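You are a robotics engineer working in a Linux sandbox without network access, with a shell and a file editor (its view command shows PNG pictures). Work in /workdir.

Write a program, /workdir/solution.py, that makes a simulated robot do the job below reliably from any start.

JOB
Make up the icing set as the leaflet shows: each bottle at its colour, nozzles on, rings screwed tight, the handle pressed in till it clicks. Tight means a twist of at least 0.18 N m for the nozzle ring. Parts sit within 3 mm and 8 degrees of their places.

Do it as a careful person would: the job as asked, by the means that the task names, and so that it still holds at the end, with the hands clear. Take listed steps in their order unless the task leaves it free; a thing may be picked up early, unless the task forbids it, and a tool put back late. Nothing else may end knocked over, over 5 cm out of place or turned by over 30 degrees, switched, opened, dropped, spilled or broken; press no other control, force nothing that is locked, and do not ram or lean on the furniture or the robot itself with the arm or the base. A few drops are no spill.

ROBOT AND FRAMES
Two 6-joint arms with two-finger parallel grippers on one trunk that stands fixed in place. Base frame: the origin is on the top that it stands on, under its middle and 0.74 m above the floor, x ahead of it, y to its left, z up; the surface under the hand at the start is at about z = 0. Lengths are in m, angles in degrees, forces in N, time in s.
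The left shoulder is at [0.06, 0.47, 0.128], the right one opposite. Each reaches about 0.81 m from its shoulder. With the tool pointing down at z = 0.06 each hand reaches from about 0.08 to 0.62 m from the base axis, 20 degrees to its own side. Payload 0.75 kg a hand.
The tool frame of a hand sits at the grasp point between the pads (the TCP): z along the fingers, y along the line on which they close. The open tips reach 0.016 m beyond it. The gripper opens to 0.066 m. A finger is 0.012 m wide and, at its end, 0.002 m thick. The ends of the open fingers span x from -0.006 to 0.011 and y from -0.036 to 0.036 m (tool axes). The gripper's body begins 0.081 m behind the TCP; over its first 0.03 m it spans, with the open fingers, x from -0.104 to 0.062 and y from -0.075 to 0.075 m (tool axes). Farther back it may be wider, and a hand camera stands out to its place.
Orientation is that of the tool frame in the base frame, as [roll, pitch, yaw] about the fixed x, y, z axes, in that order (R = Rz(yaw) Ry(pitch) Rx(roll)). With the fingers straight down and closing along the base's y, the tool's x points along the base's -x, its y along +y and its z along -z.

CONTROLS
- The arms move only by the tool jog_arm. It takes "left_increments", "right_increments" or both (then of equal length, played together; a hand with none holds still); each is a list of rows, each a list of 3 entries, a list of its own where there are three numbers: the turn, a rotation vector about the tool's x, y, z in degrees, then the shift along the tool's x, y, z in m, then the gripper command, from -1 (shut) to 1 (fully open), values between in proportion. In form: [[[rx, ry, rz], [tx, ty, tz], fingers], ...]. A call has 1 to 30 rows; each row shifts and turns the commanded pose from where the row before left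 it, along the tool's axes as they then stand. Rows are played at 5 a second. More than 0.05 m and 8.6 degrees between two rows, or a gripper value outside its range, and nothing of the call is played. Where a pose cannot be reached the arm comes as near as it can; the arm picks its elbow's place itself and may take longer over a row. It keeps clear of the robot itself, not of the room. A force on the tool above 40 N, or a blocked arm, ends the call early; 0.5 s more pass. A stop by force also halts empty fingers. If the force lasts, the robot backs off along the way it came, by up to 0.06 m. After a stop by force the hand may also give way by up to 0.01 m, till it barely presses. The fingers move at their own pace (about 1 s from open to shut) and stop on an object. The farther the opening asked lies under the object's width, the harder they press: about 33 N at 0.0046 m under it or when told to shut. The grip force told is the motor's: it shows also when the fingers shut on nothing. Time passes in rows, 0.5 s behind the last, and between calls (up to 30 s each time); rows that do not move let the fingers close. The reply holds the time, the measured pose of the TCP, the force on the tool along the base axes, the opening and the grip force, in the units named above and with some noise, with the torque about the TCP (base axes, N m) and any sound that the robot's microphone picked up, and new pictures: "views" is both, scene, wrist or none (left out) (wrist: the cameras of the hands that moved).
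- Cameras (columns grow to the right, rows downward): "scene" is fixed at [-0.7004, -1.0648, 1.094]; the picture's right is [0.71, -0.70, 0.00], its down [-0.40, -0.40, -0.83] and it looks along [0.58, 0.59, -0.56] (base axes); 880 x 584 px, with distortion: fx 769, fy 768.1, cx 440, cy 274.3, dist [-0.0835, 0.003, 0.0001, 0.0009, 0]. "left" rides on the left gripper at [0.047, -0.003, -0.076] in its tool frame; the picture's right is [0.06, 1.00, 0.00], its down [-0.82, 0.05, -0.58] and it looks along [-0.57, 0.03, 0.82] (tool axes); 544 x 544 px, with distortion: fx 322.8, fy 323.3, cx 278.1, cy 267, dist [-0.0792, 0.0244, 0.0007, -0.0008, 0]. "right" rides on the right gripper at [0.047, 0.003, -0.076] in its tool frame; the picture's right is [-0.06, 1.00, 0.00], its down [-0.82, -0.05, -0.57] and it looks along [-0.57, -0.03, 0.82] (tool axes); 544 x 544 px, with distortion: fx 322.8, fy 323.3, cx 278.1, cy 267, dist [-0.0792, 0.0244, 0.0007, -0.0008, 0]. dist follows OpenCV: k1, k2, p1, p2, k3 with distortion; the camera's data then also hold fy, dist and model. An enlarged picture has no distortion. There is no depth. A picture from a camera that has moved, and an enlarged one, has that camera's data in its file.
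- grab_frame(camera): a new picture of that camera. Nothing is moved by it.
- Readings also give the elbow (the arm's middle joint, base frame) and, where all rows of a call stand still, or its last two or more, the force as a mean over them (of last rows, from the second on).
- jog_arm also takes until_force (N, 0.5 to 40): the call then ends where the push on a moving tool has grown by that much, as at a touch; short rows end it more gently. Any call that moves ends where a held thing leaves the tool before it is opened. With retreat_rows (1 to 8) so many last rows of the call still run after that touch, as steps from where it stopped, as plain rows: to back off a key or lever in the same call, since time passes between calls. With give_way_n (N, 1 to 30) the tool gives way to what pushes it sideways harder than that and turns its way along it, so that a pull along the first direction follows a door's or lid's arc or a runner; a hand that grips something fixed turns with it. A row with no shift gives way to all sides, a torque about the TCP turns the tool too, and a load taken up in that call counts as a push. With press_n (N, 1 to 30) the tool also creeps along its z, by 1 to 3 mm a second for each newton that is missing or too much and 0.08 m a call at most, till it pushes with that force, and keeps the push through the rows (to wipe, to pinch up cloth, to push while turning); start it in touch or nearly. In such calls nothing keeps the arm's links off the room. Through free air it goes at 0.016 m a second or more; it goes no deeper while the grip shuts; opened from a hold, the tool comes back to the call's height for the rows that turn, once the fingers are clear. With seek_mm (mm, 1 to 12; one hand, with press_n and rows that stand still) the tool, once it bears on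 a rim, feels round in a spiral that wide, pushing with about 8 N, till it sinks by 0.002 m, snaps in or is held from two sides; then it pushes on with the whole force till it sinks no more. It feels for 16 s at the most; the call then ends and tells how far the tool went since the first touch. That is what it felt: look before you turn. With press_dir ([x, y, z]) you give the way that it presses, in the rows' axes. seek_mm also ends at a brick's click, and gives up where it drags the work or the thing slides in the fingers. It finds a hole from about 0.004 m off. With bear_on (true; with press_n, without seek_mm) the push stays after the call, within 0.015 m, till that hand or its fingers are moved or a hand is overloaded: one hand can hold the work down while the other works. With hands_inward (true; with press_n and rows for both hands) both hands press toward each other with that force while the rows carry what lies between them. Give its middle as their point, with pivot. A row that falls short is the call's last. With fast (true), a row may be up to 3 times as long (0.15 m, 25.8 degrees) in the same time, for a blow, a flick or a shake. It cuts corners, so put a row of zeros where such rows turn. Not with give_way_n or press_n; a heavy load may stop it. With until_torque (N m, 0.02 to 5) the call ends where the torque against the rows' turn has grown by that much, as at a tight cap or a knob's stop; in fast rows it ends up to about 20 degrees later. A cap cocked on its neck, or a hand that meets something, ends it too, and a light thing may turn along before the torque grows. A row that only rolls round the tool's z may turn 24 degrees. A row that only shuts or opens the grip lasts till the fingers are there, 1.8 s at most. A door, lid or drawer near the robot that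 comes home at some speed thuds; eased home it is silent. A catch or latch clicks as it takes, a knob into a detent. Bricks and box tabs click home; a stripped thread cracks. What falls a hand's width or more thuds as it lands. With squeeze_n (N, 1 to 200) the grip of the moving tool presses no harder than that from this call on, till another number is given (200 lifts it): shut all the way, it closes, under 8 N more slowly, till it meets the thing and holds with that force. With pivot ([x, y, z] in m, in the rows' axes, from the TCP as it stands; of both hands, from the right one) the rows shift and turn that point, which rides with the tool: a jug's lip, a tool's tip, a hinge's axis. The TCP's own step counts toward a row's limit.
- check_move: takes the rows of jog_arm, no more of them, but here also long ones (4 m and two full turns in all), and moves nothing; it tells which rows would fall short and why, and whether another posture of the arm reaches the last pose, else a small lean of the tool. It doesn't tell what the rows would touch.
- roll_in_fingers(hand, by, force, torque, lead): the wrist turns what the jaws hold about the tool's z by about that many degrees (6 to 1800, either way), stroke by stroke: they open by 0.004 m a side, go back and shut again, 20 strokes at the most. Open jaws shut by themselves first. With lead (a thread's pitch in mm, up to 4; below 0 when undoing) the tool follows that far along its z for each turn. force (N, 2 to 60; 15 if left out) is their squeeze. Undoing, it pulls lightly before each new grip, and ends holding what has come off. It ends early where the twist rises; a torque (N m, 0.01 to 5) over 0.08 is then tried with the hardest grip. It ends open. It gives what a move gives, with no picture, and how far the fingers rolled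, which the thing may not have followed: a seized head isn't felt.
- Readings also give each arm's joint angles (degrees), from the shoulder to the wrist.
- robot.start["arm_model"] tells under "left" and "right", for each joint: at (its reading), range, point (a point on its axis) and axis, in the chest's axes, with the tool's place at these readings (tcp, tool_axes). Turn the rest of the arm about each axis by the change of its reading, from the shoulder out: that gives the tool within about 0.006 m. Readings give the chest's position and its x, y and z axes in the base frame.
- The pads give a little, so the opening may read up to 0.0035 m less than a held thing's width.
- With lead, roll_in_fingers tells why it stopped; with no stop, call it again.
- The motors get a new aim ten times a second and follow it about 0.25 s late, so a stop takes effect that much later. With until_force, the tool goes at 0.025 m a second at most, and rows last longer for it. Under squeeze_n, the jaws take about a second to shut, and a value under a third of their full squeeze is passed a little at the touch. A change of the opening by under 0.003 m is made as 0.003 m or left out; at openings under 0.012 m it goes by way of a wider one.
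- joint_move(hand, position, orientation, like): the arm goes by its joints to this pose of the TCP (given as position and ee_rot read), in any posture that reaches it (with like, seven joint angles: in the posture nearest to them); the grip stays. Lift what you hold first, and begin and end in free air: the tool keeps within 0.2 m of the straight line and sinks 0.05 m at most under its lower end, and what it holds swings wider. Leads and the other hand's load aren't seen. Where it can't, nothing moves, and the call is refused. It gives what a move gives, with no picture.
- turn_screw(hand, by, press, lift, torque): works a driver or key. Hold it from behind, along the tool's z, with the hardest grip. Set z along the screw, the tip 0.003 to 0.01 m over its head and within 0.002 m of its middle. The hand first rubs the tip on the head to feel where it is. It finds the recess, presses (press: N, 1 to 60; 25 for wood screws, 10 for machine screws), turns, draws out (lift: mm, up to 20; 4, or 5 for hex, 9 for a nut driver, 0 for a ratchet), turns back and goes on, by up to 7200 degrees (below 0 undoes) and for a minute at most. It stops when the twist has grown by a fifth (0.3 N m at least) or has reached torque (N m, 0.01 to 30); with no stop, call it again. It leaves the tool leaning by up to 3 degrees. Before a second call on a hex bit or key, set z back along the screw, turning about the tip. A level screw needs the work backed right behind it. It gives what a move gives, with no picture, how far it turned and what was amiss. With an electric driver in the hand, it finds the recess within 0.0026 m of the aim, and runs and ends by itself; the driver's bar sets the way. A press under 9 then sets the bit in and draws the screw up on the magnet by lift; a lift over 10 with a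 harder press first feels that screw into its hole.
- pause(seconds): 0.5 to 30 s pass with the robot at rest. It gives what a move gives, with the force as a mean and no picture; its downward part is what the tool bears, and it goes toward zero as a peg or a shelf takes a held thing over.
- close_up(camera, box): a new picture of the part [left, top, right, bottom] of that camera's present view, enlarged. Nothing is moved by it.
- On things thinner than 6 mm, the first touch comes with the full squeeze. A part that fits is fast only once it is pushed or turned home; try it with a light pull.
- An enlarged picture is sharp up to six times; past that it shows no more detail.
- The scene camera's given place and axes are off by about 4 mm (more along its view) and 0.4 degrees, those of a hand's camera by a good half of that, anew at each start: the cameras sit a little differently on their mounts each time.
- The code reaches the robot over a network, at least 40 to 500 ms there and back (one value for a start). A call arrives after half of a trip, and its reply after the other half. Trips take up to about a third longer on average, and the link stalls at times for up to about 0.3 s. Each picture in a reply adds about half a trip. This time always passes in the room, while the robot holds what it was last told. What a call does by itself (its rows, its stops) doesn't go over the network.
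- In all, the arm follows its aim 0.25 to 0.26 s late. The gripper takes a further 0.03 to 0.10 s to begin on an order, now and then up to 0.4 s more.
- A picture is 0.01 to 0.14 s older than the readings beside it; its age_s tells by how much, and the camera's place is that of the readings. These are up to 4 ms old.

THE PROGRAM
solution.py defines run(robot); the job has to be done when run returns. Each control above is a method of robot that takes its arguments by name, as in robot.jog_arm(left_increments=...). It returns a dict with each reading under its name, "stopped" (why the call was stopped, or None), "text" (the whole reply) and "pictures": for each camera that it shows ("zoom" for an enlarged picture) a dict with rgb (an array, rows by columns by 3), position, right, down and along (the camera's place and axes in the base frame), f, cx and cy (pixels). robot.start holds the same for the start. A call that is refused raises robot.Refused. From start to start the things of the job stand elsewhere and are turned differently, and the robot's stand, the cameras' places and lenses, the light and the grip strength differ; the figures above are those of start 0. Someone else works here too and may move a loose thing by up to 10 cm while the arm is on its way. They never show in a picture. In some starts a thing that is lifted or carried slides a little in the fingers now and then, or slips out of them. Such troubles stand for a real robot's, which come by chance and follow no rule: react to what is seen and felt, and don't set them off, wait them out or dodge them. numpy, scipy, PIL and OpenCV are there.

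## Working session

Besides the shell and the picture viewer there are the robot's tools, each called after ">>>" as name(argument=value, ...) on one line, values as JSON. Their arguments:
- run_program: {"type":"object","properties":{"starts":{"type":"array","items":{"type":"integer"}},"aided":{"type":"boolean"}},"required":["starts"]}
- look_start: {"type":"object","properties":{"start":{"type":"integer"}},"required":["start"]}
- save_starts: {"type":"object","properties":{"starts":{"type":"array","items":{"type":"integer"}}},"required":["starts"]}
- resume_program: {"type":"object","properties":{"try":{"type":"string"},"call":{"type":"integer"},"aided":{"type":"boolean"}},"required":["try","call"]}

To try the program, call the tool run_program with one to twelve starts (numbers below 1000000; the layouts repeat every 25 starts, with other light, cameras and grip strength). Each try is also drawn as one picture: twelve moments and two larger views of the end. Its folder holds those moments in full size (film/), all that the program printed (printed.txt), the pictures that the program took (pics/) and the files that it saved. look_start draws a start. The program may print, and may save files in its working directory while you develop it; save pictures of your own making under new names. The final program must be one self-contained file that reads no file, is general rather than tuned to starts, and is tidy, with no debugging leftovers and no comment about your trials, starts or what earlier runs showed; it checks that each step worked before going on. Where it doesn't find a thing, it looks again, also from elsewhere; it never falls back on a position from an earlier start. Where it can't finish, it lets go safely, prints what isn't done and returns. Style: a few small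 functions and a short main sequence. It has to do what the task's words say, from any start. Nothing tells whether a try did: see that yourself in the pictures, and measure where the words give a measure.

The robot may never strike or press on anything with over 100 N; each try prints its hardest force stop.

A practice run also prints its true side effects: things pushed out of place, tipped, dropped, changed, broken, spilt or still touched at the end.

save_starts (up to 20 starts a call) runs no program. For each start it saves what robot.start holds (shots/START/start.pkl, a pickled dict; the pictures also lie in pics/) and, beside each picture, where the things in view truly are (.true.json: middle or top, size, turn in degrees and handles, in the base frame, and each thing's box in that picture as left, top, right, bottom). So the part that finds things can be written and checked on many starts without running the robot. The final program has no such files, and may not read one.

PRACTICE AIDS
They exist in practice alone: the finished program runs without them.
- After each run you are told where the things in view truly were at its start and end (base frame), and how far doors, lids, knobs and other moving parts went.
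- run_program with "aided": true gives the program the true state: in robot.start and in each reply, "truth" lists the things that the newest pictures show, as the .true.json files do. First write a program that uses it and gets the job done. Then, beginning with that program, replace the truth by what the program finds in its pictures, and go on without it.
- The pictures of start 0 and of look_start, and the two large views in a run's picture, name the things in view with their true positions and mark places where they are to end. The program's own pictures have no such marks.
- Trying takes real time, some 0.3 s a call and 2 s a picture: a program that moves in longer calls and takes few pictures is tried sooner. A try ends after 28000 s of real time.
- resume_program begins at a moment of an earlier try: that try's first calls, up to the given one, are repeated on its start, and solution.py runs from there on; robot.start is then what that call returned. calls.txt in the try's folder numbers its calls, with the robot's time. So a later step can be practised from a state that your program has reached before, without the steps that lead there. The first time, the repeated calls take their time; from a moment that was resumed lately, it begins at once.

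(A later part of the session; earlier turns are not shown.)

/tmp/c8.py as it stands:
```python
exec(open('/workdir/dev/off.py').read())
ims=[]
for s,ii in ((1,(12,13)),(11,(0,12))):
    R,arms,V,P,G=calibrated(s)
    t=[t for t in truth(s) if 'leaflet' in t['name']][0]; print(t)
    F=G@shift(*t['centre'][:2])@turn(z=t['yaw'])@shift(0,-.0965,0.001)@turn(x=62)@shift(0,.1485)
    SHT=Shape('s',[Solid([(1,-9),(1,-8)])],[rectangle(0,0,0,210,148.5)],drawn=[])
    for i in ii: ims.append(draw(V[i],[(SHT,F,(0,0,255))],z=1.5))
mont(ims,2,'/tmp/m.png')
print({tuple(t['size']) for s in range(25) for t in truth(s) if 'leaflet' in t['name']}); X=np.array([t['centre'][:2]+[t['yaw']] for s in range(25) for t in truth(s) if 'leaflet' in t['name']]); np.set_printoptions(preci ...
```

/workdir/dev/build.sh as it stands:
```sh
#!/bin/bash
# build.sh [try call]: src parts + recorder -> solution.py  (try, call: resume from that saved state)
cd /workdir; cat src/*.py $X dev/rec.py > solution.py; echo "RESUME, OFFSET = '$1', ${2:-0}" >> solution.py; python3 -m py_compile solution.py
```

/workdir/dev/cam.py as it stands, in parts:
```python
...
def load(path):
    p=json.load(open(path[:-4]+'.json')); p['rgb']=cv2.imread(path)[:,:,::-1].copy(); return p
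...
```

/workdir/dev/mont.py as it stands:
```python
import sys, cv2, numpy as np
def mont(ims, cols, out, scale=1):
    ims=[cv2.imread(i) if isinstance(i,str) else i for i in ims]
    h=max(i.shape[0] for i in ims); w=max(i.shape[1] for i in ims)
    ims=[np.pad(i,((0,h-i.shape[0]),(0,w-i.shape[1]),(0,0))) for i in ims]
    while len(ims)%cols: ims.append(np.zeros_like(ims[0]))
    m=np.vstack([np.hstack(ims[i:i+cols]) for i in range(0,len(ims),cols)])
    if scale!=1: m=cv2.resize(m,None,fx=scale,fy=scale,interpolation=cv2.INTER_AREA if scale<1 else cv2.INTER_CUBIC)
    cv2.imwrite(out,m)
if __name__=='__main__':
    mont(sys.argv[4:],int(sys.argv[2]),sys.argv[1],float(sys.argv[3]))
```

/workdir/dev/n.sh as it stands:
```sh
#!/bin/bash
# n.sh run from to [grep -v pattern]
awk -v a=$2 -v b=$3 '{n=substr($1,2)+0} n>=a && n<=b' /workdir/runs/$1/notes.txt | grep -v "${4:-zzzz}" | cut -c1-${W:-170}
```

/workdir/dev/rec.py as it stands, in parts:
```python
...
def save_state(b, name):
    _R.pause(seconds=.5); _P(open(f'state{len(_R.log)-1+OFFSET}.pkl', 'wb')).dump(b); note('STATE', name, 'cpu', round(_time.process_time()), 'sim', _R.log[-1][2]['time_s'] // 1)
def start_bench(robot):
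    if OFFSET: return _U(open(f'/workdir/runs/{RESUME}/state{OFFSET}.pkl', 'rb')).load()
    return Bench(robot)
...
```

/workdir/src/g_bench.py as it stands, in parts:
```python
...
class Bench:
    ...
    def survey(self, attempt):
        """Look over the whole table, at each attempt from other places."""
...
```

```bash
cd /workdir && grep -h "calibration" runs/02[4-7]*/notes.txt | awk '{printf "%s/%s ", $3, $4}'; echo; grep "TROUBLE\|SURVEY\|  seat\|STOCK\|SAID\|TAKE\|SET DOWN" runs/027_start117/notes.txt | grep -v "until_torque\|torque" | cut -c1-230 | head -150
```

```text
17/0.472 15/0.415 14/0.417 16/0.471 16/0.387 15/0.661 16/0.569 15/0.348 15/0.473 16/0.523 14/0.349 15/0.525 16/0.335 15/0.357 12/0.583 15/0.468 15/0.493 15/0.48 13/0.964 14/0.616 14/0.403 13/0.455 14/0.508 16/0.383 
[60] STOCK [('leaflet', [583.0, 23.0, 135.0], 1), ('yellow bottle', [359.0, 303.0, 51.0], 0), ('green bottle', [434.0, 404.0, 52.0], 0), ('blue bottle', [348.0, -6.0, 50.0], 0), ('pink bottle', [344.0, -144.0, 50.0], 0), ('ring', 
[62] TAKE pink bottle left 30 0.00891
[95] TROUBLE the pink bottle does not sit right
[141] SURVEY caddy 0.894 [ 0.4 -1.2  0.4 -0.1 -0.2  0.1]
[141]   seat pink bottle 0.844 [ 0.2  0.3  0.6  0.1 -0.3 -0.9]
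[141] STOCK [('leaflet', [584.0, 23.0, 136.0], 1), ('yellow bottle', [358.0, 305.0, 49.0], 1), ('green bottle', [434.0, 405.0, 52.0], 1), ('blue bottle', [348.0, -6.0, 50.0], 0), ('ring', [163.0, -206.0, 10.0], 0), ('ring', [149.0
[143] TAKE blue bottle left 0 0.0109
[175] TAKE yellow bottle left 0 0.0107
[213] TAKE green bottle left 0 0.0109
[262] SURVEY caddy 0.926 [-0.5 -2.1  0.2  0.   0.1 -0. ]
[262]   seat pink bottle 0.827 [ 0.  -0.2  0.1 -0.2 -0.4 -0.1]
[262]   seat yellow bottle 0.768 [ 0.1  0.6  0.3  0.4 -0.3  0.2]
[262]   seat green bottle 0.777 [ 0.1  0.8 -0.4  0.   0.   0.9]
[262]   seat blue bottle 0.806 [ 0.1  1.  -0.1  0.1 -0.2  0.9]
[271] TAKE nozzle left 0 0.00456
[304] TAKE nozzle left 0 0.00463
[338] TAKE nozzle left 0 0.00473
[371] TAKE nozzle left 10 0.00341
[377] TROUBLE the left arm fell short
[440] SURVEY caddy 0.937 [ 0.5 -0.1 -0.2  0.3 -0.3  0.2]
[440]   seat nozzle 0.652 [ 0.8  0.9 -1.3  0.9 -0.7 -0. ]
[440]   seat nozzle 0.722 [-0.6  0.4  2.6 -0.2 -0.8 -0. ]
[440]   seat nozzle 0.644 [0.6 1.2 1.1 1.2 1.5 0.1]
[440]   seat pink bottle 0.75 [ 0.5  0.2 -0.6  0.4  0.8 -0.3]
[440]   seat yellow bottle 0.851 [ 0.2 -1.   1.3 -1.3 -0.   0.4]
[440]   seat green bottle 0.747 [ 0.2  0.3  1.1 -0.4  0.2 -0.2]
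[440]   seat blue bottle 0.731 [-0.2  1.   0.1 -0.6  0.2 -0.2]
[440] STOCK [('leaflet', [583.0, 23.0, 135.0], 1), ('ring', [264.0, -131.0, 10.0], 0), ('ring', [258.0, -31.0, 10.0], 0), ('ring', [149.0, -125.0, 9.0], 0), ('ring', [163.0, -206.0, 10.0], 0), ('handle', [265.0, 528.0, 13.0], 86),
[446] TAKE nozzle left 10 0.0034
[452] TROUBLE the left arm fell short
[515] SURVEY caddy 0.848 [ 0.4 -0.1  0.4 -0.1 -0.1 -0. ]
[515]   seat nozzle 0.752 [ 1.3 -0.7 -4.9 -1.  -0.2  0.1]
[515]   seat nozzle 0.712 [-0.5 -0.2  0.5 -0.6 -0.4 -0. ]
[515]   seat nozzle 0.647 [ 0.6  0.9  0.2  1.2  1.5 -0.1]
[515]   seat pink bottle 0.841 [ 0.1 -0.1 -0.9  0.6  0.9 -0.2]
[515]   seat yellow bottle 0.856 [-0.7  0.8  1.4  0.5  0.1 -0. ]
[515]   seat green bottle 0.756 [-0.4  0.5  1.  -0.3  0.7  0.2]
[515]   seat blue bottle 0.775 [-0.3  0.6  1.8  0.   0.6  0.2]
[515] STOCK [('leaflet', [583.0, 23.0, 135.0], 1), ('ring', [163.0, -206.0, 10.0], 0), ('ring', [149.0, -125.0, 9.0], 0), ('ring', [264.0, -131.0, 9.0], 0), ('ring', [259.0, -31.0, 9.0], 0), ('handle', [267.0, 530.0, 13.0], 86), (
[522] TAKE nozzle left 10 0.00327
[528] TROUBLE the left arm fell short
[591] SURVEY caddy 0.935 [-0.2 -0.1 -0.2 -0.  -0.1  0. ]
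[591]   seat nozzle 0.66 [ 1.1  0.7 -1.9  0.8 -0.5  0. ]
[591]   seat nozzle 0.716 [-0.1  0.1  0.9 -0.  -0.6  0.2]
[591]   seat nozzle 0.674 [ 1.   1.   0.6  1.4  1.4 -0. ]
[591]   seat pink bottle 0.759 [ 0.4 -0.2 -0.6  0.5  0.9 -0.2]
[591]   seat yellow bottle 0.871 [-0.3  1.1  1.6  0.9 -0.1  0.1]
[591]   seat green bottle 0.811 [ 0.3  0.3  1.3 -0.5  0.5  0. ]
[591]   seat blue bottle 0.719 [-0.7  0.5 -0.3 -0.8  1.2  1. ]
[591] STOCK [('leaflet', [583.0, 23.0, 135.0], 1), ('ring', [264.0, -131.0, 10.0], 0), ('ring', [258.0, -32.0, 9.0], 0), ('ring', [163.0, -206.0, 11.0], 0), ('ring', [150.0, -126.0, 8.0], 0), ('handle', [267.0, 530.0, 13.0], 86), 
[597] TAKE nozzle left 10 0.0034
[638] SURVEY caddy 0.947 [-0.6 -1.   0.2 -0.3  0.4 -0.2]
[638]   seat nozzle 0.758 [ 0.7  0.2 -1.3 -0.4  1.6  0. ]
[638]   seat nozzle 0.735 [ 0.4 -0.3 -0.9 -1.5  0.7 -0.1]
[638]   seat nozzle 0.722 [ 0.6 -0.  -0.7 -2.  -0.8 -0.2]
[638]   seat nozzle 0.771 [-2.  -2.4 -1.2 -2.4  0.2 -0.2]
[638]   seat pink bottle 0.94 [ 1.  -0.8  0.3 -0.3 -0.2 -0.3]
[638]   seat yellow bottle 0.856 [ 0.2  0.3  0.8  0.2 -0.4  0.9]
[638]   seat green bottle 0.866 [ 0.8  0.7  0.2  0.1 -0.3  0.3]
[638]   seat blue bottle 0.835 [ 0.7  0.7 -0.  -0.1 -0.7  0.8]
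[639] TROUBLE a nozzle is not to be seen
[697] SURVEY caddy 0.916 [ 0.3  0.  -0.1  0.1 -0.3  0.1]
[697]   seat nozzle 0.682 [ 1.7 -1.1 -4.2 -1.3 -0.6  0.1]
[697]   seat nozzle 0.721 [-0.5  0.4  1.4  0.4 -0.3  0.1]
[697]   seat nozzle 0.684 [ 0.6  1.  -0.8  2.5  1.3 -0.1]
[697]   seat nozzle 0.666 [ 0.1 -1.3 -2.  -1.7 -1.7 -0.1]
[697]   seat pink bottle 0.857 [ 0.3  0.  -0.8  0.6  0.9 -0.2]
[697]   seat yellow bottle 0.856 [-0.6  0.6  2.1  0.   0.   0. ]
[697]   seat green bottle 0.758 [ 0.1  0.6  1.5 -0.1  0.5  0.2]
[697]   seat blue bottle 0.706 [-0.3  0.5  0.2 -0.5  0.6  0.5]
[697] STOCK [('leaflet', [583.0, 23.0, 135.0], 2), ('ring', [264.0, -131.0, 10.0], 0), ('ring', [258.0, -31.0, 9.0], 0), ('ring', [149.0, -126.0, 9.0], 0), ('ring', [163.0, -206.0, 11.0], 0), ('handle', [264.0, 527.0, 13.0], 86), 
[699] TAKE nozzle left 50 -0.00322
[708] TROUBLE the fingers missed the nozzle
[771] SURVEY caddy 0.912 [ 0.3  0.2 -0.1  0.1 -0.  -0. ]
[771]   seat nozzle 0.706 [ 1.9 -1.  -4.7 -0.7 -0.7 -0. ]
[771]   seat nozzle 0.694 [ 0.2  0.   1.4  0.  -1.7 -0.2]
[771]   seat nozzle 0.712 [0.7 0.7 0.9 0.4 1.9 0. ]
[771]   seat nozzle 0.569 [ 0.5 -1.4 -0.5 -1.4 -2.6 -0.1]
[771]   seat pink bottle 0.729 [ 0.5  0.2 -1.5  0.9  0.7 -0.1]
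[771]   seat yellow bottle 0.844 [-0.8  0.4  1.8  0.2  0.2  0.3]
[771]   seat green bottle 0.752 [-0.4  0.7  1.   0.   0.8  0.1]
[771]   seat blue bottle 0.79 [-0.7  0.9  0.6  0.3  0.9  0. ]
[771] STOCK [('leaflet', [583.0, 23.0, 134.0], 1), ('ring', [149.0, -125.0, 10.0], 0), ('ring', [163.0, -206.0, 10.0], 0), ('ring', [264.0, -131.0, 9.0], 0), ('ring', [259.0, -31.0, 9.0], 0), ('handle', [267.0, 530.0, 13.0], 86), 
[783] TAKE nozzle left 120 -0.00717
[787] TROUBLE the nozzle is not where it should be
[850] SURVEY caddy 0.934 [-0.2 -0.   0.   0.  -0.2  0.1]
[850]   seat nozzle 0.667 [ 1.2  0.8 -1.7  0.8 -0.3  0. ]
[850]   seat nozzle 0.687 [-0.1  0.4  1.7  0.5 -0.5 -0. ]
[850]   seat nozzle 0.697 [-0.5 -0.6 -1.4 -1.1  3.8  0. ]
[850]   seat nozzle 0.674 [-1.2 -1.6  0.6 -1.4  2.1  0.1]
[850]   seat pink bottle 0.722 [ 0.5  0.3 -1.   0.6  0.9  0. ]
[850]   seat yellow bottle 0.859 [-0.6  1.   2.1  0.5  0.3  0.3]
[850]   seat green bottle 0.843 [-0.1  0.2  1.  -0.5  1.1  0.3]
[850]   seat blue bottle 0.861 [-0.4  0.6  0.3 -0.7  0.7  0.4]
[850] STOCK [('leaflet', [583.0, 23.0, 135.0], 1), ('ring', [264.0, -130.0, 9.0], 0), ('ring', [163.0, -206.0, 11.0], 0), ('ring', [149.0, -125.0, 9.0], 0), ('ring', [258.0, -32.0, 9.0], 0), ('handle', [265.0, 528.0, 12.0], 86), (
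[862] SURVEY caddy 0.937 [-0.4 -0.1  0.6 -0.4  0.6 -0.1]
[862]   seat nozzle 0.768 [ 0.6 -0.1 -1.  -0.4 -0.2  0. ]
[862]   seat nozzle 0.743 [ 0.2 -0.4 -1.1 -1.6  1.5  0. ]
[862]   seat nozzle 0.694 [ 0.4  0.  -0.7  0.6  0.7  0. ]
[862]   seat nozzle 0.601 [-1.6 -0.9 -1.4  0.3 -0.5  0. ]
[862]   seat pink bottle 0.914 [ 0.7 -0.9  0.4 -0.2 -0.1  0.2]
[862]   seat yellow bottle 0.877 [ 0.4  0.9  0.3  0.6 -0.4  0.7]
[862]   seat green bottle 0.9 [ 0.8  0.9  0.1  0.3 -0.4  0.3]
[862]   seat blue bottle 0.828 [ 0.4  0.4 -0.1 -0.2 -0.4  0.5]
[869] TAKE ring left 0 0.00922
[905] TAKE ring left 10 0.00767
[940] TAKE ring right 20 0.0073
[975] TAKE ring right 10 0.00773
[1299] SURVEY caddy 0.774 [ 0.2 -0.5  0.3 -0.1 -0.2 -0. ]
[1299]   seat ring 0.74 [-0.8  4.6 -0.8 -0.2 -1.4 -0.1]
[1299]   seat ring 0.947 [-0.6  4.1 -0.3 -0.4  0.2  0.3]
[1299]   seat ring 0.892 [0.  3.6 0.8 0.3 0.6 0.3]
[1299]   seat ring 0.677 [-1.2  3.3  0.8  0.5  0.2 -0. ]
[1299]   seat nozzle 0.796 [ 0.7  0.1 -1.  -1.9 -0.  -0. ]
[1299]   seat nozzle 0.647 [ 0.2  0.2 -1.  -0.9 -1.1  0.1]
[1299]   seat nozzle 0.668 [ 0.1 -1.  -0.6 -0.8  1.9 -0.1]
[1299]   seat nozzle 0.662 [-0.4 -2.7 -1.2 -1.1 -1.7  0. ]
[1299]   seat pink bottle 0.708 [ 0.   0.2  0.6  0.2 -0.1 -2.2]
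[1299]   seat yellow bottle 0.919 [-0.1  1.4 -0.1  0.5  0.  -2. ]
[1299]   seat green bottle 0.864 [-0.3  0.8  0.7  0.3  0.4 -2.1]
[1299]   seat blue bottle 0.713 [-0.5 -0.7 -0.8 -0.4  0.5 -2.4]
[1300] TROUBLE a ring is not to be seen
[1358] SURVEY caddy 0.843 [-0.  -0.1 -0.7  0.1 -0.2  0.1]
[1358]   seat ring 0.658 [-0.8  4.7  0.3  0.4 -0.9 -0.1]
[1358]   seat ring 0.683 [ 0.1  4.2  0.4 -0.1  0.5 -0.1]
[1358]   seat ring 0.752 [-0.1  3.8  1.6  0.1  0.2 -0.5]
[1358]   seat ring 0.63 [-0.7  3.   2.1 -1.1  0.4  0. ]
[1358]   seat nozzle 0.493 [ 0.6  0.1 -0.8  0.2  0.1  0.1]
[1358]   seat nozzle 0.538 [-0.9  0.5  0.8 -0.   0.4 -0.1]
[1358]   seat nozzle 0.546 [ 1.   0.2 -0.8  1.4 -1.3 -0.2]
[1358]   seat nozzle 0.606 [-1.  -2.1 -0.3 -0.2  1.5 -0.1]
[1358]   seat pink bottle 0.565 [-0.2  1.6 -0.9  1.8  1.2 -2.8]
[1358]   seat yellow bottle 0.473 [ 2.6 -1.2  0.7 -1.7 -3.2 -2.6]
[1358]   seat green bottle 0.525 [ 3.1  3.1 -1.8  2.4 -2.5 -1.9]
[1358]   seat blue bottle 0.508 [-0.6  0.3 -0.3  1.2  1.6 -2.6]
[1358] STOCK [('leaflet', [583.0, 23.0, 135.0], 1), ('ring', [198.0, 89.0, 100.0], 0), ('ring', [302.0, 88.0, 103.0], 1), ('ring', [200.0, 192.0, 102.0], 3), ('handle', [268.0, 529.0, 13.0], 86), ('block', [236.0, 436.0, 14.0], 0)
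[1366] TAKE nozzle left 120 -0.0079
[1370] TROUBLE the nozzle is not where it should be
[1433] SURVEY caddy 0.836 [ 0.3  0.3 -0.1  0.2 -0.  -0.1]
[1433]   seat ring 0.363 [-1.1  1.1  0.2 -0.9 -1.9  0.1]
[1433]   seat ring 0.44 [ 0.7  1.9 -7.1  1.1  0.3 -0.1]
[1433]   seat ring 0.917 [-0.1  3.8  1.3 -0.1  0.7 -0.4]
[1433]   seat ring 0.783 [-0.7  2.5  4.2  0.2  1.   0.3]
[1433]   seat nozzle 0.633 [ 1.1  0.1 -4.6 -0.7  0.6  0. ]
[1433]   seat nozzle 0.606 [-0.7  0.7  0.3  0.2 -0.1  0.1]
[1433]   seat nozzle 0.571 [ 0.7  0.  -1.   1.5  0.9  0. ]
[1433]   seat nozzle 0.619 [-0.7 -2.  -0.4  0.3  0.5  0.1]
[1433]   seat pink bottle 0.521 [-0.2  0.5 -1.8  0.6  0.6 -2.4]
[1433]   seat yellow bottle 0.56 [ 0.2  1.2  0.9  0.5 -0.7 -2.1]
[1433]   seat green bottle 0.539 [ 1.9  3.6 -0.8  3.  -1.6 -2.3]
```

View /workdir/runs/027_start117/film.png

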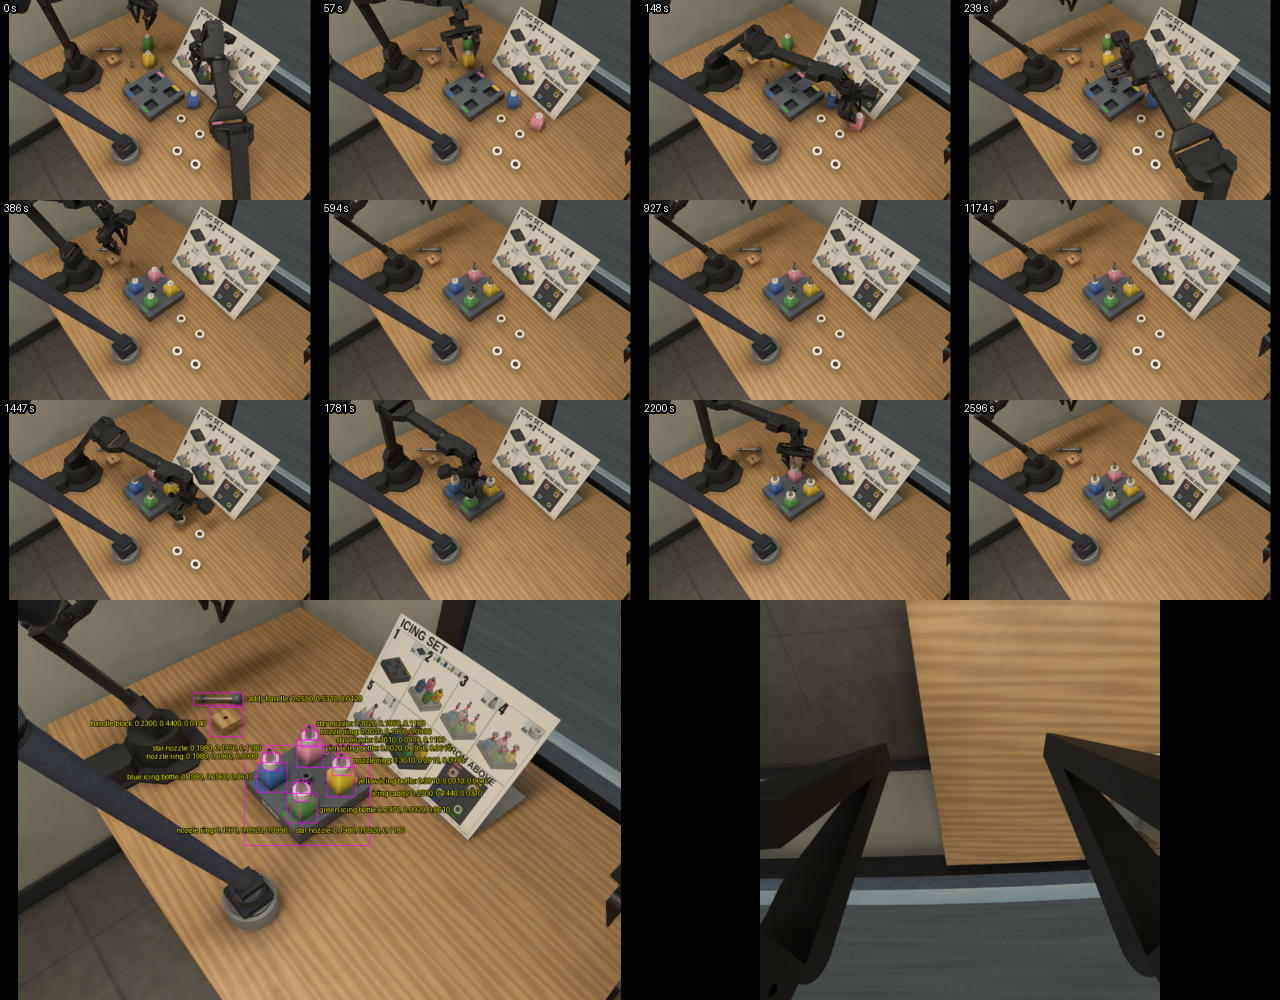

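```bash
cd /workdir && W=420 dev/n.sh 027_start117 363 382; python3 - <<'E'
import pickle,numpy as np
L=pickle.load(open('runs/027_start117/log.pkl','rb'))
for i in range(371,379):
    n,kw,r=L[i]
    print(i,n,len(kw.get('left_increments',[])), r if isinstance(r,str) else ' | '.join(l for l in r['text'].split('\n') if not l.startswith(('right','chest','left_w','left_t','left_g','left_el')))[:600])
E
```

```text
[363] STATE  cpu 92 sim 504
[371] TAKE nozzle left 10 0.00341
[373]   travel 0.0152 0.0132 0.13 1
[375]  measure nozzle 0.81 [1.9 2.5 0.1 0.  0.  0.2] true-est [-5.3  0.1 -0.7] tilt 0/0 yaw 91.0 z 0.016
[376]    settle 0.02 [-1.7 -1.1 -0.9] [ 0.2 -0.   0.2]
[377] TROUBLE the left arm fell short
[381]   travel 0.03 0.025 0.13 1
371 check_move 15 every row is in reach
372 joint_move 0 time_s: 508.1 | left_position: [0.3098, 0.2008, 0.1992] | left_ee_rot: [176.9, 0.1, 134.7] | left_joint angles: [48.8, 1.7, 0.0, 93.5, -3.1, 84.9, 3.7]
373 check_move 14 every row is in reach
374 jog_arm 15 time_s: 511.8 | left_position: [0.0887, 0.3485, 0.0679] | left_ee_rot: [176.8, -11.1, 105.4] | left_joint angles: [80.0, -28.8, 0.0, 150.1, -2.2, 70.1, 6.0] | left joints allow a turn about the tool's z of: [10.0, -10.0]
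375 grab_frame 0 taken
376 jog_arm 4 time_s: 513.5 | left_position: [0.0922, 0.3529, 0.044] | left_ee_rot: [177.2, -11.1, 104.9] | left_joint angles: [78.2, -25.7, 0.0, 153.6, -2.4, 63.3, 4.1] | left joints allow a turn about the tool's z of: [0.0, 0.0]
377 jog_arm 4 time_s: 514.5 | left_position: [0.0913, 0.3522, 0.039] | left_ee_rot: [177.2, -11.1, 104.9] | left_joint angles: [78.5, -24.6, 0.0, 154.1, -2.4, 61.8, 4.4] | left hand out of reach, approached as far as the arm can: row 2 (row 2: the arm would meet the robot's body; short by 0.007 m and 0.0 degrees) | left joints allow a turn about the tool's z of: [0.0, 0.0]
378 jog_arm 2 time_s: 515.7 | left_position: [0.0908, 0.3521, 0.039] | left_ee_rot: [177.3, -11.1, 104.9] | left_joint angles: [78.6, -24.6, 0.0, 154.1, -2.3, 61.8, 4.5] | left joints allow a turn about the tool's z of: [0.0, 0.0]
```

```bash
cd /workdir && cat dev/hand.py dev/c8.py dev/st.py dev/ed.py; ls dev; ls runs | tail -30; du -sh runs; ls runs/*/pics -d | head
```

```text
"""dataset of in-hand looks: holds(run) -> list of dict(shape, arm, held, calls, lowered)"""
exec(open('/workdir/dev/st.py').read())
import re
Arm.anchor=lambda s:None
SH=dict(bottle=BOTTLE,nozzle=NOZZLE,ring=RING,handle=HANDLE)
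def setreply(R,arm,c):
    for i in range(c,-1,-1):
        r=R.log[i][2]
        if isinstance(r,dict) and arm.side+'_position' in r and R.log[i][0]!='grab_frame': arm.reply=r; return
def viewat(R,arm,c):
    setreply(R,arm,c); arm.robot=R; R.next=R.log[c][2]; v=arm.look(); v.file=R.next['pictures'][arm.side]['file']; v.call=c; return v
def holds(run):
    R=Fake(run); out=[]; cur=None
    for l in open(f'/workdir/runs/{run}/notes.txt'):
        m=re.match(r'\[(\d+)\] +(.*)',l)
        if not m: continue
        c,t=int(m[1]),m[2]
        if t.startswith('STATE'): b=state(run,c); cur=None
        elif t.startswith('TAKE'):
            w=t.split(); sh=[SH[x] for x in w if x in SH][0]; arm=[a for a in b.arms if a.side in w][0]; cur=dict(R=R,run=run,shape=sh,arm=arm,calls=[],lowered=[],bench=b); low=False
        elif cur and t.startswith('measure') and 'part' not in cur:
            setreply(R,arm,c); p=min(b.parts(sh),key=lambda p:norm((p.middle-arm.pose[:3,3])[:2]))
            g=np.array(t.split('[')[1].split(']')[0].split(),float)/MM; p.pose=nudged(p.pose,g); cur['part']=p
        elif cur and t.startswith('width') and 'held' not in cur:
            setreply(R,arm,c); h=inv(arm.pose)@cur['part'].pose; h[1,3]-=apply(h,[0,0,sh.grip.height])[1]; cur['held']=h; out.append(cur)
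        elif cur and t.startswith('lower'): low=True
        elif cur and t.startswith('in hand'): cur['calls'].append(c); cur['lowered'].append(low)
    return out
RUNS=[f'024_start{s}' for s in (1,2,3,6,7,8,9,10,23)]
def survey_views(run,lo=0,hi=62,n=None):
    R=Fake(run); b=state(run,n); A={a.side:a for a in b.arms}
    return b,[viewat(R,A[kw['camera']],i) for i,(nm,kw,r) in enumerate(R.log) if nm=='grab_frame' and lo<=i<=hi]
exec(open('/workdir/dev/hand.py').read())
note=lambda *a:None
def last_survey(run):
    ns=sorted(int(f.split('state')[-1][:-4]) for f in glob.glob(f'/workdir/runs/{run}/state*.pkl')); return survey_views(run,ns[-2],ns[-1])
if sys.argv[0].endswith('c8.py'):
  RING.rests.append((180,.009,[0])); ims=[]
  for s in (12,13,15):
    b,V=last_survey(f'026_start{s}'); known=[t for t in b.things() if t.shape not in (NOZZLE,RING)]
    RING.marks=[circle(9.7,17.8),circle(14.3,0)]
    for t in find(V,RING,None,9,known):
        o=[]
        for tilt,r in ((0,14),(180,13),(180,13.5),(180,14),(180,14.5),(180,15)):
            RING.marks=[circle(9.7,17.8),circle(r,0)]
            o.append(round(float(match(V,RING,[shift(*t.middle)@turn(y=tilt)@shift(z=-.009)],known)[1]),2))
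        print(s,t.score,(t.middle*1000).round(),round(t.pose[2,2]),o); RING.marks=[circle(9.7,17.8),circle(14.3,0)]
        v=clearest(V,RING,t.pose,known)[0]; im=draw(v,[(RING,t.pose,(0,0,255))],z=2.9); c=(v.project(t.middle)*2.9)
        im=cv2.getRectSubPix(im,(180,180),(float(c[0]),float(c[1]))); cv2.putText(im,f'{s} {t.score}',(3,15),0,.5,(255,255,255),1); ims.append(im)
  mont(ims,8,'/tmp/m.png',1)
exec(open('/workdir/dev/off.py').read())
class _U(pickle.Unpickler):
    def persistent_load(s,k): return globals().get(k)
def state(run,n=None):
    fs=sorted(glob.glob(f'/workdir/runs/{run}/state*.pkl'),key=lambda f:int(f.split('state')[-1][:-4]))
    return _U(open(fs[-1] if n is None else f'/workdir/runs/{run}/state{n}.pkl','rb')).load()
Bench.parts=lambda s,shape:[t for t in s.loose if t.shape is shape]
_state=state
def state(run,n=None):
    b=_state(run,n)
    if 'seated' in vars(b):
        old=vars(b).pop('seated'); b.seats=[Seat(*p) for p in product((BOTTLE,NOZZLE,RING),POCKETS)]+[Seat(HANDLE,np.eye(4))]
        for seat in b.seats:
            for c,p in b.pockets.items():
                if np.allclose(p,seat.place): seat.colour=c
            for part,p in old.items():
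                if part.shape is seat.shape and norm((p-seat.place)[:2,3])<.02: seat.place=p; seat.tried=seat.filled=seat.done=True
        b.place_caddy(b.caddy.pose); Arm.anchor=lambda s:None; b.body=Bench(Fake('010_start0')).body
    return b
def sub(f,a,b):
    import glob
    f=glob.glob(f'/workdir/src/{f}_*.py')[0]; s=open(f).read(); assert s.count(a)==1,(f,s.count(a),a); open(f,'w').write(s.replace(a,b))
def fun(f,name,new):
    "replace a whole def (top level or method)"
    import glob,re
    f=glob.glob(f'/workdir/src/{f}_*.py')[0]; s=open(f).read()
    m=re.search(r'^( *)def '+name+r'\(.*?\n(?=\n+(?:\1|)[^\s]|\n*\Z)',s,re.S|re.M); assert m,name
    open(f,'w').write(s[:m.start()]+new.lstrip('\n')+s[m.end():])
a1.py
a10.py
a2.py
a3.py
a4.py
a5.py
a6.py
a7.py
a8.py
a9.py
b1.py
b2.py
b3.py
base0.py
build.sh
c1.py
c2.py
c3.py
c4.py
c5.py
c6.py
c7.py
c8.py
c9.py
cal.pkl
cal2.pkl
cam.py
crop.py
d1.py
d2.py
d3.py
d4.py
d5.py
dry.py
ed.py
ff.py
fin.py
hand.py
hy.json
k2.py
k3.py
kin.py
kine.py
lag.py
lag2.py
lay.py
layouts.png
layouts.py
m.png
mont.py
moved.py
n.sh
off.py
rec.py
refine.py
scr.py
sett.py
shape0.py
show.py
st.py
truth.json
truth.py
vis0.py
x_1.py
x_2.py
x_3.py
x_4.py
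x_5.py
x_6.py
x_7.py
x_8.py
x_9.py
x_grip.py
x_survey.py
022_start50
023_start0
023_start25
024_start1
024_start10
024_start11
024_start17
024_start2
024_start23
024_start3
024_start5
024_start6
024_start7
024_start8
024_start9
025_start6
026_start12
026_start13
026_start14
026_start15
027_start100
027_start104
027_start105
027_start111
027_start116
027_start117
027_start118
027_start119
027_start120
027_start121
203M	runsls: cannot access 'runs/*/pics': No such file or directory
```

```bash
cd /workdir && cat dev/off.py; cat > dev/x_10.py <<'E'


def run(robot):
    bench = start_bench(robot)
    try: bench.survey(0)
    except Trouble as t: print(t)
    save_state(bench, "")
    print([l for l in _NOTES if 'calib' in l])
E
X=dev/x_10.py dev/build.sh; grep -h "calibration" runs/027*/notes.txt
```

```text
"""offline helpers: exec src, replay runs"""
import glob, pickle, json, sys, os, time
sys.path.insert(0,'/workdir/dev')
for f in sorted(glob.glob('/workdir/src/*.py')): exec(compile(open(f).read(), f, 'exec'))
from mont import mont
np.set_printoptions(precision=1, suppress=True, linewidth=200)
def note(*a): print(*[f"{x:.3g}" if isinstance(x,float) else x for x in a])
def loadpic(path):
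    p=json.load(open(path[:-4]+'.json')); p['rgb']=cv2.imread(path)[:,:,::-1].copy(); return p
def loadlog(run):
    log=pickle.load(open(f'/workdir/runs/{run}/log.pkl','rb'))
    files={}
    for f in sorted(glob.glob(f'/workdir/runs/{run}/pics/*.png'), key=lambda f:int(os.path.basename(f).split('_')[0])):
        files.setdefault(os.path.basename(f)[:-4].split('_')[1],[]).append(f)
    for name,kw,r in log:
        if isinstance(r,dict):
            for c,p in r.get('pictures',{}).items():
                p['file']=files[c].pop(0) if files.get(c) else None
    return log
def withrgb(r):
    r=dict(r); r['pictures']={c:dict(p,rgb=cv2.imread(p['file'])[:,:,::-1].copy()) for c,p in r.get('pictures',{}).items()}; return r
class Fake:
    class Refused(Exception): pass
    def __init__(s,run): s.log=loadlog(run); s.start=withrgb(s.log[0][2]); s.next=None
    def grab_frame(s,camera): return withrgb(s.next)
def allviews(run, only=None):
    R=Fake(run); arms={k:Arm(R,k) for k in ('left','right')}; out=[]
    for i,(name,kw,r) in enumerate(R.log[1:],1):
        if not isinstance(r,dict): continue
        if name=='grab_frame' and kw['camera'] in arms:
            if only is not None and i not in only: continue
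            R.next=r; v=arms[kw['camera']].look(); v.file=r['pictures'][kw['camera']]['file']; v.call=i; out.append(v)
        else:
            for a in arms.values():
                if a.side+'_position' in r: a.reply=r
    return R,arms,out
def truth(s):
    return json.load(open('/workdir/dev/truth.json'))[str(s%25)]
def draw(v,items,img=None,z=1,others=()):
    img=cv2.imread(v.file) if img is None else img
    if z!=1: img=cv2.resize(img,None,fx=z,fy=z,interpolation=cv2.INTER_CUBIC)
    for sh,pose,col in items:
        for p in v.outline(sh,pose,others)[1]:
            q=np.int32(((p+.5)*z-.5).round()); cv2.circle(img,(int(q[0]),int(q[1])),0 if z<3 else 1,col,-1)
    return img
def calibrated(s):
    R,arms,V=allviews(f'010_start{s}'); P,E=pickle.load(open('/workdir/dev/cal2.pkl','rb'))[s]
    for k in arms: arms[k].errors=E[k]
    for v in V: v.pose=v.arm.camera(v.reading,v.arm.errors)
    c=[t for t in truth(s) if t['name']=='icing caddy'][0]; P0=shift(*c['centre'][:2])@turn(z=c['yaw'])
    return R,arms,V,P,P@inv(P0)
MM = np.array([1000, 1000, 1000, 1, 1, 1])
[61] calibration 15 0.357
[61] calibration 12 0.583
[61] calibration 15 0.468
[61] calibration 15 0.493
[61] calibration 15 0.48
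[60] calibration 13 0.964
[61] calibration 14 0.616
[61] calibration 14 0.403
[60] calibration 13 0.455
[118] calibration 14 0.508
[61] calibration 16 0.383
```

>>> run_program(starts=[117,120,142,145,116,118], aided=true)

```text
start 117: the program ran to its end; ended at 132 s after 61 calls; force stops 0; side effects: none; picture: runs/028_start117/film.png
truly, at the start (base frame, m): icing caddy middle [0.249, 0.144, 0.031], turned -90.0 degrees; pink icing bottle middle [0.343, -0.141, 0.049], turned 116.0 degrees; star nozzle middle [0.202, 0.284, 0.016], turned -103.0 degrees; yellow icing bottle middle [0.354, 0.308, 0.049], turned -12.0 degrees; star nozzle middle [0.078, 0.346, 0.016], turned 91.0 degrees; blue icing bottle middle [0.347, -0.002, 0.049], turned 50.0 degrees; star nozzle middle [0.38, 0.239, 0.016], turned 94.0 degrees; green icing bottle middle [0.429, 0.41, 0.049], turned 110.0 degrees; star nozzle middle [0.285, 0.359, 0.016], turned -94.0 degrees; nozzle ring middle [0.149, -0.123, 0.009], turned -53.0 degrees; nozzle ring middle [0.164, -0.204, 0.009], turned -65.0 degrees; nozzle ring middle [0.257, -0.028, 0.009], turned -28.0 degrees; nozzle ring middle [0.264, -0.128, 0.009], turned -131.0 degrees; caddy handle middle [0.259, 0.531, 0.012], turned -169.0 degrees; icing set leaflet middle [0.535, 0.031, 0.133], turned -94.0 degrees; handle block middle [0.23, 0.44, 0.014], turned -90.0 degrees
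truly, at the end (base frame, m): icing caddy middle [0.249, 0.144, 0.031], turned -90.0 degrees; pink icing bottle middle [0.343, -0.141, 0.049], turned 116.0 degrees; star nozzle middle [0.202, 0.284, 0.016], turned -103.0 degrees; yellow icing bottle middle [0.354, 0.308, 0.049], turned -12.0 degrees; star nozzle middle [0.078, 0.346, 0.016], turned 91.0 degrees; blue icing bottle middle [0.347, -0.002, 0.049], turned 50.0 degrees; star nozzle middle [0.38, 0.239, 0.016], turned 94.0 degrees; green icing bottle middle [0.429, 0.41, 0.049], turned 110.0 degrees; star nozzle middle [0.285, 0.359, 0.016], turned -94.0 degrees; nozzle ring middle [0.149, -0.123, 0.009], turned -53.0 degrees; nozzle ring middle [0.164, -0.204, 0.009], turned -65.0 degrees; nozzle ring middle [0.257, -0.028, 0.009], turned -28.0 degrees; nozzle ring middle [0.264, -0.128, 0.009], turned -131.0 degrees; caddy handle middle [0.259, 0.531, 0.012], turned -169.0 degrees; handle block middle [0.23, 0.44, 0.014], turned -90.0 degrees
['[60] calibration 12 0.371']
real 162 cpu 29

start 120: the program ran to its end; ended at 115 s after 61 calls; force stops 0; side effects: none; picture: runs/028_start120/film.png
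truly, at the start (base frame, m): icing caddy middle [0.235, 0.129, 0.031], turned 3.0 degrees; pink icing bottle middle [0.316, -0.221, 0.049], turned 126.0 degrees; star nozzle middle [0.141, 0.302, 0.016], turned 20.0 degrees; yellow icing bottle middle [0.384, 0.196, 0.049], turned -9.0 degrees; star nozzle middle [0.148, 0.367, 0.016], turned -80.0 degrees; blue icing bottle middle [0.345, -0.077, 0.049], turned -102.0 degrees; star nozzle middle [0.339, 0.275, 0.016], turned -58.0 degrees; green icing bottle middle [0.361, 0.375, 0.049], turned 102.0 degrees; star nozzle middle [0.244, 0.272, 0.016], turned -66.0 degrees; nozzle ring middle [0.174, -0.056, 0.009], turned -112.0 degrees; nozzle ring middle [0.24, -0.19, 0.009], turned -142.0 degrees; nozzle ring middle [0.263, -0.042, 0.009], turned 20.0 degrees; nozzle ring middle [0.239, -0.123, 0.009], turned -60.0 degrees; caddy handle middle [0.348, 0.509, 0.012], turned 28.0 degrees; icing set leaflet middle [0.535, 0.177, 0.133], turned -90.0 degrees; handle block middle [0.23, 0.44, 0.014], turned -90.0 degrees
truly, at the end (base frame, m): icing caddy middle [0.235, 0.129, 0.031], turned 3.0 degrees; pink icing bottle middle [0.316, -0.221, 0.049], turned 126.0 degrees; star nozzle middle [0.141, 0.302, 0.016], turned 20.0 degrees; yellow icing bottle middle [0.384, 0.196, 0.049], turned -9.0 degrees; star nozzle middle [0.148, 0.367, 0.016], turned -80.0 degrees; blue icing bottle middle [0.345, -0.077, 0.049], turned -102.0 degrees; star nozzle middle [0.339, 0.275, 0.016], turned -58.0 degrees; green icing bottle middle [0.361, 0.375, 0.049], turned 102.0 degrees; star nozzle middle [0.244, 0.272, 0.016], turned -66.0 degrees; nozzle ring middle [0.174, -0.056, 0.009], turned -112.0 degrees; nozzle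 ring middle [0.24, -0.19, 0.009], turned -142.0 degrees; nozzle ring middle [0.263, -0.042, 0.009], turned 20.0 degrees; nozzle ring middle [0.239, -0.123, 0.009], turned -60.0 degrees; caddy handle middle [0.348, 0.509, 0.012], turned 28.0 degrees; handle block middle [0.23, 0.44, 0.014], turned -90.0 degrees; icing set leaflet middle [0.535, 0.177, 0.133], turned -90.0 degrees
the pictures of the caddy do not agree
['[60] calibration 12 0.473']
real 104 cpu 7

start 142: the program ran to its end; ended at 134 s after 61 calls; force stops 0; side effects: none; picture: runs/028_start142/film.png
truly, at the start (base frame, m): icing caddy middle [0.249, 0.144, 0.031], turned -90.0 degrees; pink icing bottle middle [0.343, -0.141, 0.049], turned 116.0 degrees; star nozzle middle [0.202, 0.284, 0.016], turned -103.0 degrees; yellow icing bottle middle [0.354, 0.308, 0.049], turned -12.0 degrees; star nozzle middle [0.078, 0.346, 0.016], turned 91.0 degrees; blue icing bottle middle [0.347, -0.002, 0.049], turned 50.0 degrees; star nozzle middle [0.38, 0.239, 0.016], turned 94.0 degrees; green icing bottle middle [0.429, 0.41, 0.049], turned 110.0 degrees; star nozzle middle [0.285, 0.359, 0.016], turned -94.0 degrees; nozzle ring middle [0.149, -0.123, 0.009], turned -53.0 degrees; nozzle ring middle [0.164, -0.204, 0.009], turned -65.0 degrees; nozzle ring middle [0.257, -0.028, 0.009], turned -28.0 degrees; nozzle ring middle [0.264, -0.128, 0.009], turned -131.0 degrees; caddy handle middle [0.259, 0.531, 0.012], turned -169.0 degrees; icing set leaflet middle [0.535, 0.031, 0.133], turned -94.0 degrees; handle block middle [0.23, 0.44, 0.014], turned -90.0 degrees
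truly, at the end (base frame, m): icing caddy middle [0.249, 0.144, 0.031], turned -90.0 degrees; pink icing bottle middle [0.343, -0.141, 0.049], turned 116.0 degrees; star nozzle middle [0.202, 0.284, 0.016], turned -103.0 degrees; yellow icing bottle middle [0.354, 0.308, 0.049], turned -12.0 degrees; star nozzle middle [0.078, 0.346, 0.016], turned 91.0 degrees; blue icing bottle middle [0.347, -0.002, 0.049], turned 50.0 degrees; star nozzle middle [0.38, 0.239, 0.016], turned 94.0 degrees; green icing bottle middle [0.429, 0.41, 0.049], turned 110.0 degrees; star nozzle middle [0.285, 0.359, 0.016], turned -94.0 degrees; nozzle ring middle [0.149, -0.123, 0.009], turned -53.0 degrees; nozzle ring middle [0.164, -0.204, 0.009], turned -65.0 degrees; nozzle ring middle [0.257, -0.028, 0.009], turned -28.0 degrees; nozzle ring middle [0.264, -0.128, 0.009], turned -131.0 degrees; caddy handle middle [0.259, 0.531, 0.012], turned -169.0 degrees; handle block middle [0.23, 0.44, 0.014], turned -90.0 degrees
['[60] calibration 13 0.38']
real 164 cpu 31

start 145: the program ran to its end; ended at 122 s after 61 calls; force stops 0; side effects: none; picture: runs/028_start145/film.png
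truly, at the start (base frame, m): icing caddy middle [0.235, 0.129, 0.031], turned 3.0 degrees; pink icing bottle middle [0.316, -0.221, 0.049], turned 126.0 degrees; star nozzle middle [0.141, 0.302, 0.016], turned 20.0 degrees; yellow icing bottle middle [0.384, 0.196, 0.049], turned -9.0 degrees; star nozzle middle [0.148, 0.367, 0.016], turned -80.0 degrees; blue icing bottle middle [0.345, -0.077, 0.049], turned -102.0 degrees; star nozzle middle [0.339, 0.275, 0.016], turned -58.0 degrees; green icing bottle middle [0.361, 0.375, 0.049], turned 102.0 degrees; star nozzle middle [0.243, 0.272, 0.016], turned -66.0 degrees; nozzle ring middle [0.174, -0.056, 0.009], turned -112.0 degrees; nozzle ring middle [0.24, -0.189, 0.009], turned -142.0 degrees; nozzle ring middle [0.263, -0.042, 0.009], turned 20.0 degrees; nozzle ring middle [0.239, -0.123, 0.009], turned -60.0 degrees; caddy handle middle [0.348, 0.509, 0.012], turned 28.0 degrees; icing set leaflet middle [0.535, 0.177, 0.133], turned -90.0 degrees; handle block middle [0.23, 0.44, 0.014], turned -90.0 degrees
truly, at the end (base frame, m): icing caddy middle [0.235, 0.129, 0.031], turned 3.0 degrees; pink icing bottle middle [0.316, -0.221, 0.049], turned 126.0 degrees; star nozzle middle [0.141, 0.302, 0.016], turned 20.0 degrees; yellow icing bottle middle [0.384, 0.196, 0.049], turned -9.0 degrees; star nozzle middle [0.148, 0.367, 0.016], turned -80.0 degrees; blue icing bottle middle [0.345, -0.077, 0.049], turned -102.0 degrees; star nozzle middle [0.339, 0.275, 0.016], turned -58.0 degrees; green icing bottle middle [0.361, 0.375, 0.049], turned 102.0 degrees; star nozzle middle [0.243, 0.272, 0.016], turned -66.0 degrees; nozzle ring middle [0.174, -0.056, 0.009], turned -112.0 degrees; nozzle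 ring middle [0.24, -0.189, 0.009], turned -142.0 degrees; nozzle ring middle [0.263, -0.042, 0.009], turned 20.0 degrees; nozzle ring middle [0.239, -0.123, 0.009], turned -60.0 degrees; caddy handle middle [0.348, 0.509, 0.012], turned 28.0 degrees; handle block middle [0.23, 0.44, 0.014], turned -90.0 degrees; icing set leaflet middle [0.535, 0.177, 0.133], turned -90.0 degrees
the pictures of the caddy do not agree
['[60] calibration 12 0.388']
real 117 cpu 8

start 116: the program ran to its end; ended at 132 s after 62 calls; force stops 0; side effects: none; picture: runs/028_start116/film.png
truly, at the start (base frame, m): icing caddy middle [0.326, 0.025, 0.031], turned -98.0 degrees; pink icing bottle middle [0.456, -0.318, 0.049], turned 178.0 degrees; star nozzle middle [0.099, 0.124, 0.016], turned 128.0 degrees; yellow icing bottle middle [0.365, 0.18, 0.049], turned -178.0 degrees; star nozzle middle [0.166, 0.3, 0.016], turned -153.0 degrees; blue icing bottle middle [0.39, -0.192, 0.049], turned -57.0 degrees; star nozzle middle [0.169, 0.168, 0.016], turned -101.0 degrees; green icing bottle middle [0.404, 0.312, 0.049], turned 4.0 degrees; star nozzle middle [0.293, 0.197, 0.016], turned -155.0 degrees; nozzle ring middle [0.077, -0.079, 0.009], turned -52.0 degrees; nozzle ring middle [0.143, -0.333, 0.009], turned 50.0 degrees; nozzle ring middle [0.211, -0.134, 0.009], turned 26.0 degrees; nozzle ring middle [0.387, -0.266, 0.009], turned -48.0 degrees; caddy handle middle [0.307, 0.339, 0.012], turned -133.0 degrees; icing set leaflet middle [0.579, 0.088, 0.133], turned -90.0 degrees; handle block middle [0.23, 0.34, 0.014], turned -90.0 degrees
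truly, at the end (base frame, m): icing caddy middle [0.326, 0.025, 0.031], turned -98.0 degrees; pink icing bottle middle [0.456, -0.318, 0.049], turned 178.0 degrees; star nozzle middle [0.099, 0.124, 0.016], turned 128.0 degrees; yellow icing bottle middle [0.365, 0.18, 0.049], turned -178.0 degrees; star nozzle middle [0.166, 0.3, 0.016], turned -153.0 degrees; blue icing bottle middle [0.39, -0.192, 0.049], turned -57.0 degrees; star nozzle middle [0.169, 0.168, 0.016], turned -101.0 degrees; green icing bottle middle [0.404, 0.312, 0.049], turned 4.0 degrees; star nozzle middle [0.293, 0.197, 0.016], turned -155.0 degrees; nozzle ring middle [0.077, -0.079, 0.009], turned -52.0 degrees; nozzle ring middle [0.143, -0.333, 0.009], turned 50.0 degrees; nozzle ring middle [0.211, -0.134, 0.009], turned 26.0 degrees; nozzle ring middle [0.387, -0.266, 0.009], turned -48.0 degrees; caddy handle middle [0.307, 0.339, 0.012], turned -133.0 degrees; handle block middle [0.23, 0.34, 0.014], turned -90.0 degrees
['[61] calibration 15 0.471']
real 153 cpu 30

start 118: the program ran to its end; ended at 138 s after 62 calls; force stops 0; side effects: none; picture: runs/028_start118/film.png
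truly, at the start (base frame, m): icing caddy middle [0.298, 0.11, 0.031], turned -91.0 degrees; pink icing bottle middle [0.288, -0.226, 0.049], turned 151.0 degrees; star nozzle middle [0.134, 0.131, 0.016], turned -86.0 degrees; yellow icing bottle middle [0.31, 0.277, 0.049], turned 169.0 degrees; star nozzle middle [0.136, 0.266, 0.016], turned 119.0 degrees; blue icing bottle middle [0.365, -0.086, 0.049], turned -136.0 degrees; star nozzle middle [0.147, 0.186, 0.016], turned -59.0 degrees; green icing bottle middle [0.412, 0.305, 0.049], turned 127.0 degrees; star nozzle middle [0.188, 0.241, 0.016], turned -85.0 degrees; nozzle ring middle [0.068, -0.093, 0.009], turned 173.0 degrees; nozzle ring middle [0.129, -0.129, 0.009], turned 73.0 degrees; nozzle ring middle [0.159, -0.008, 0.009], turned -106.0 degrees; nozzle ring middle [0.194, -0.148, 0.009], turned 79.0 degrees; caddy handle middle [0.169, 0.338, 0.074], turned -121.0 degrees; icing set leaflet middle [0.582, 0.061, 0.133], turned -90.0 degrees; handle block middle [0.169, 0.338, 0.014], turned -121.0 degrees
truly, at the end (base frame, m): icing caddy middle [0.298, 0.11, 0.031], turned -91.0 degrees; pink icing bottle middle [0.288, -0.226, 0.049], turned 151.0 degrees; star nozzle middle [0.134, 0.131, 0.016], turned -86.0 degrees; yellow icing bottle middle [0.31, 0.277, 0.049], turned 169.0 degrees; star nozzle middle [0.136, 0.266, 0.016], turned 119.0 degrees; blue icing bottle middle [0.365, -0.086, 0.049], turned -136.0 degrees; star nozzle middle [0.147, 0.186, 0.016], turned -59.0 degrees; green icing bottle middle [0.412, 0.305, 0.049], turned 127.0 degrees; star nozzle middle [0.188, 0.241, 0.016], turned -85.0 degrees; nozzle ring middle [0.068, -0.093, 0.009], turned 173.0 degrees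; nozzle ring middle [0.129, -0.129, 0.009], turned 73.0 degrees; nozzle ring middle [0.159, -0.008, 0.009], turned -106.0 degrees; nozzle ring middle [0.194, -0.148, 0.009], turned 79.0 degrees; caddy handle middle [0.169, 0.338, 0.074], turned -121.0 degrees; handle block middle [0.169, 0.338, 0.014], turned -121.0 degrees
['[61] calibration 15 0.629']
real 154 cpu 28
```

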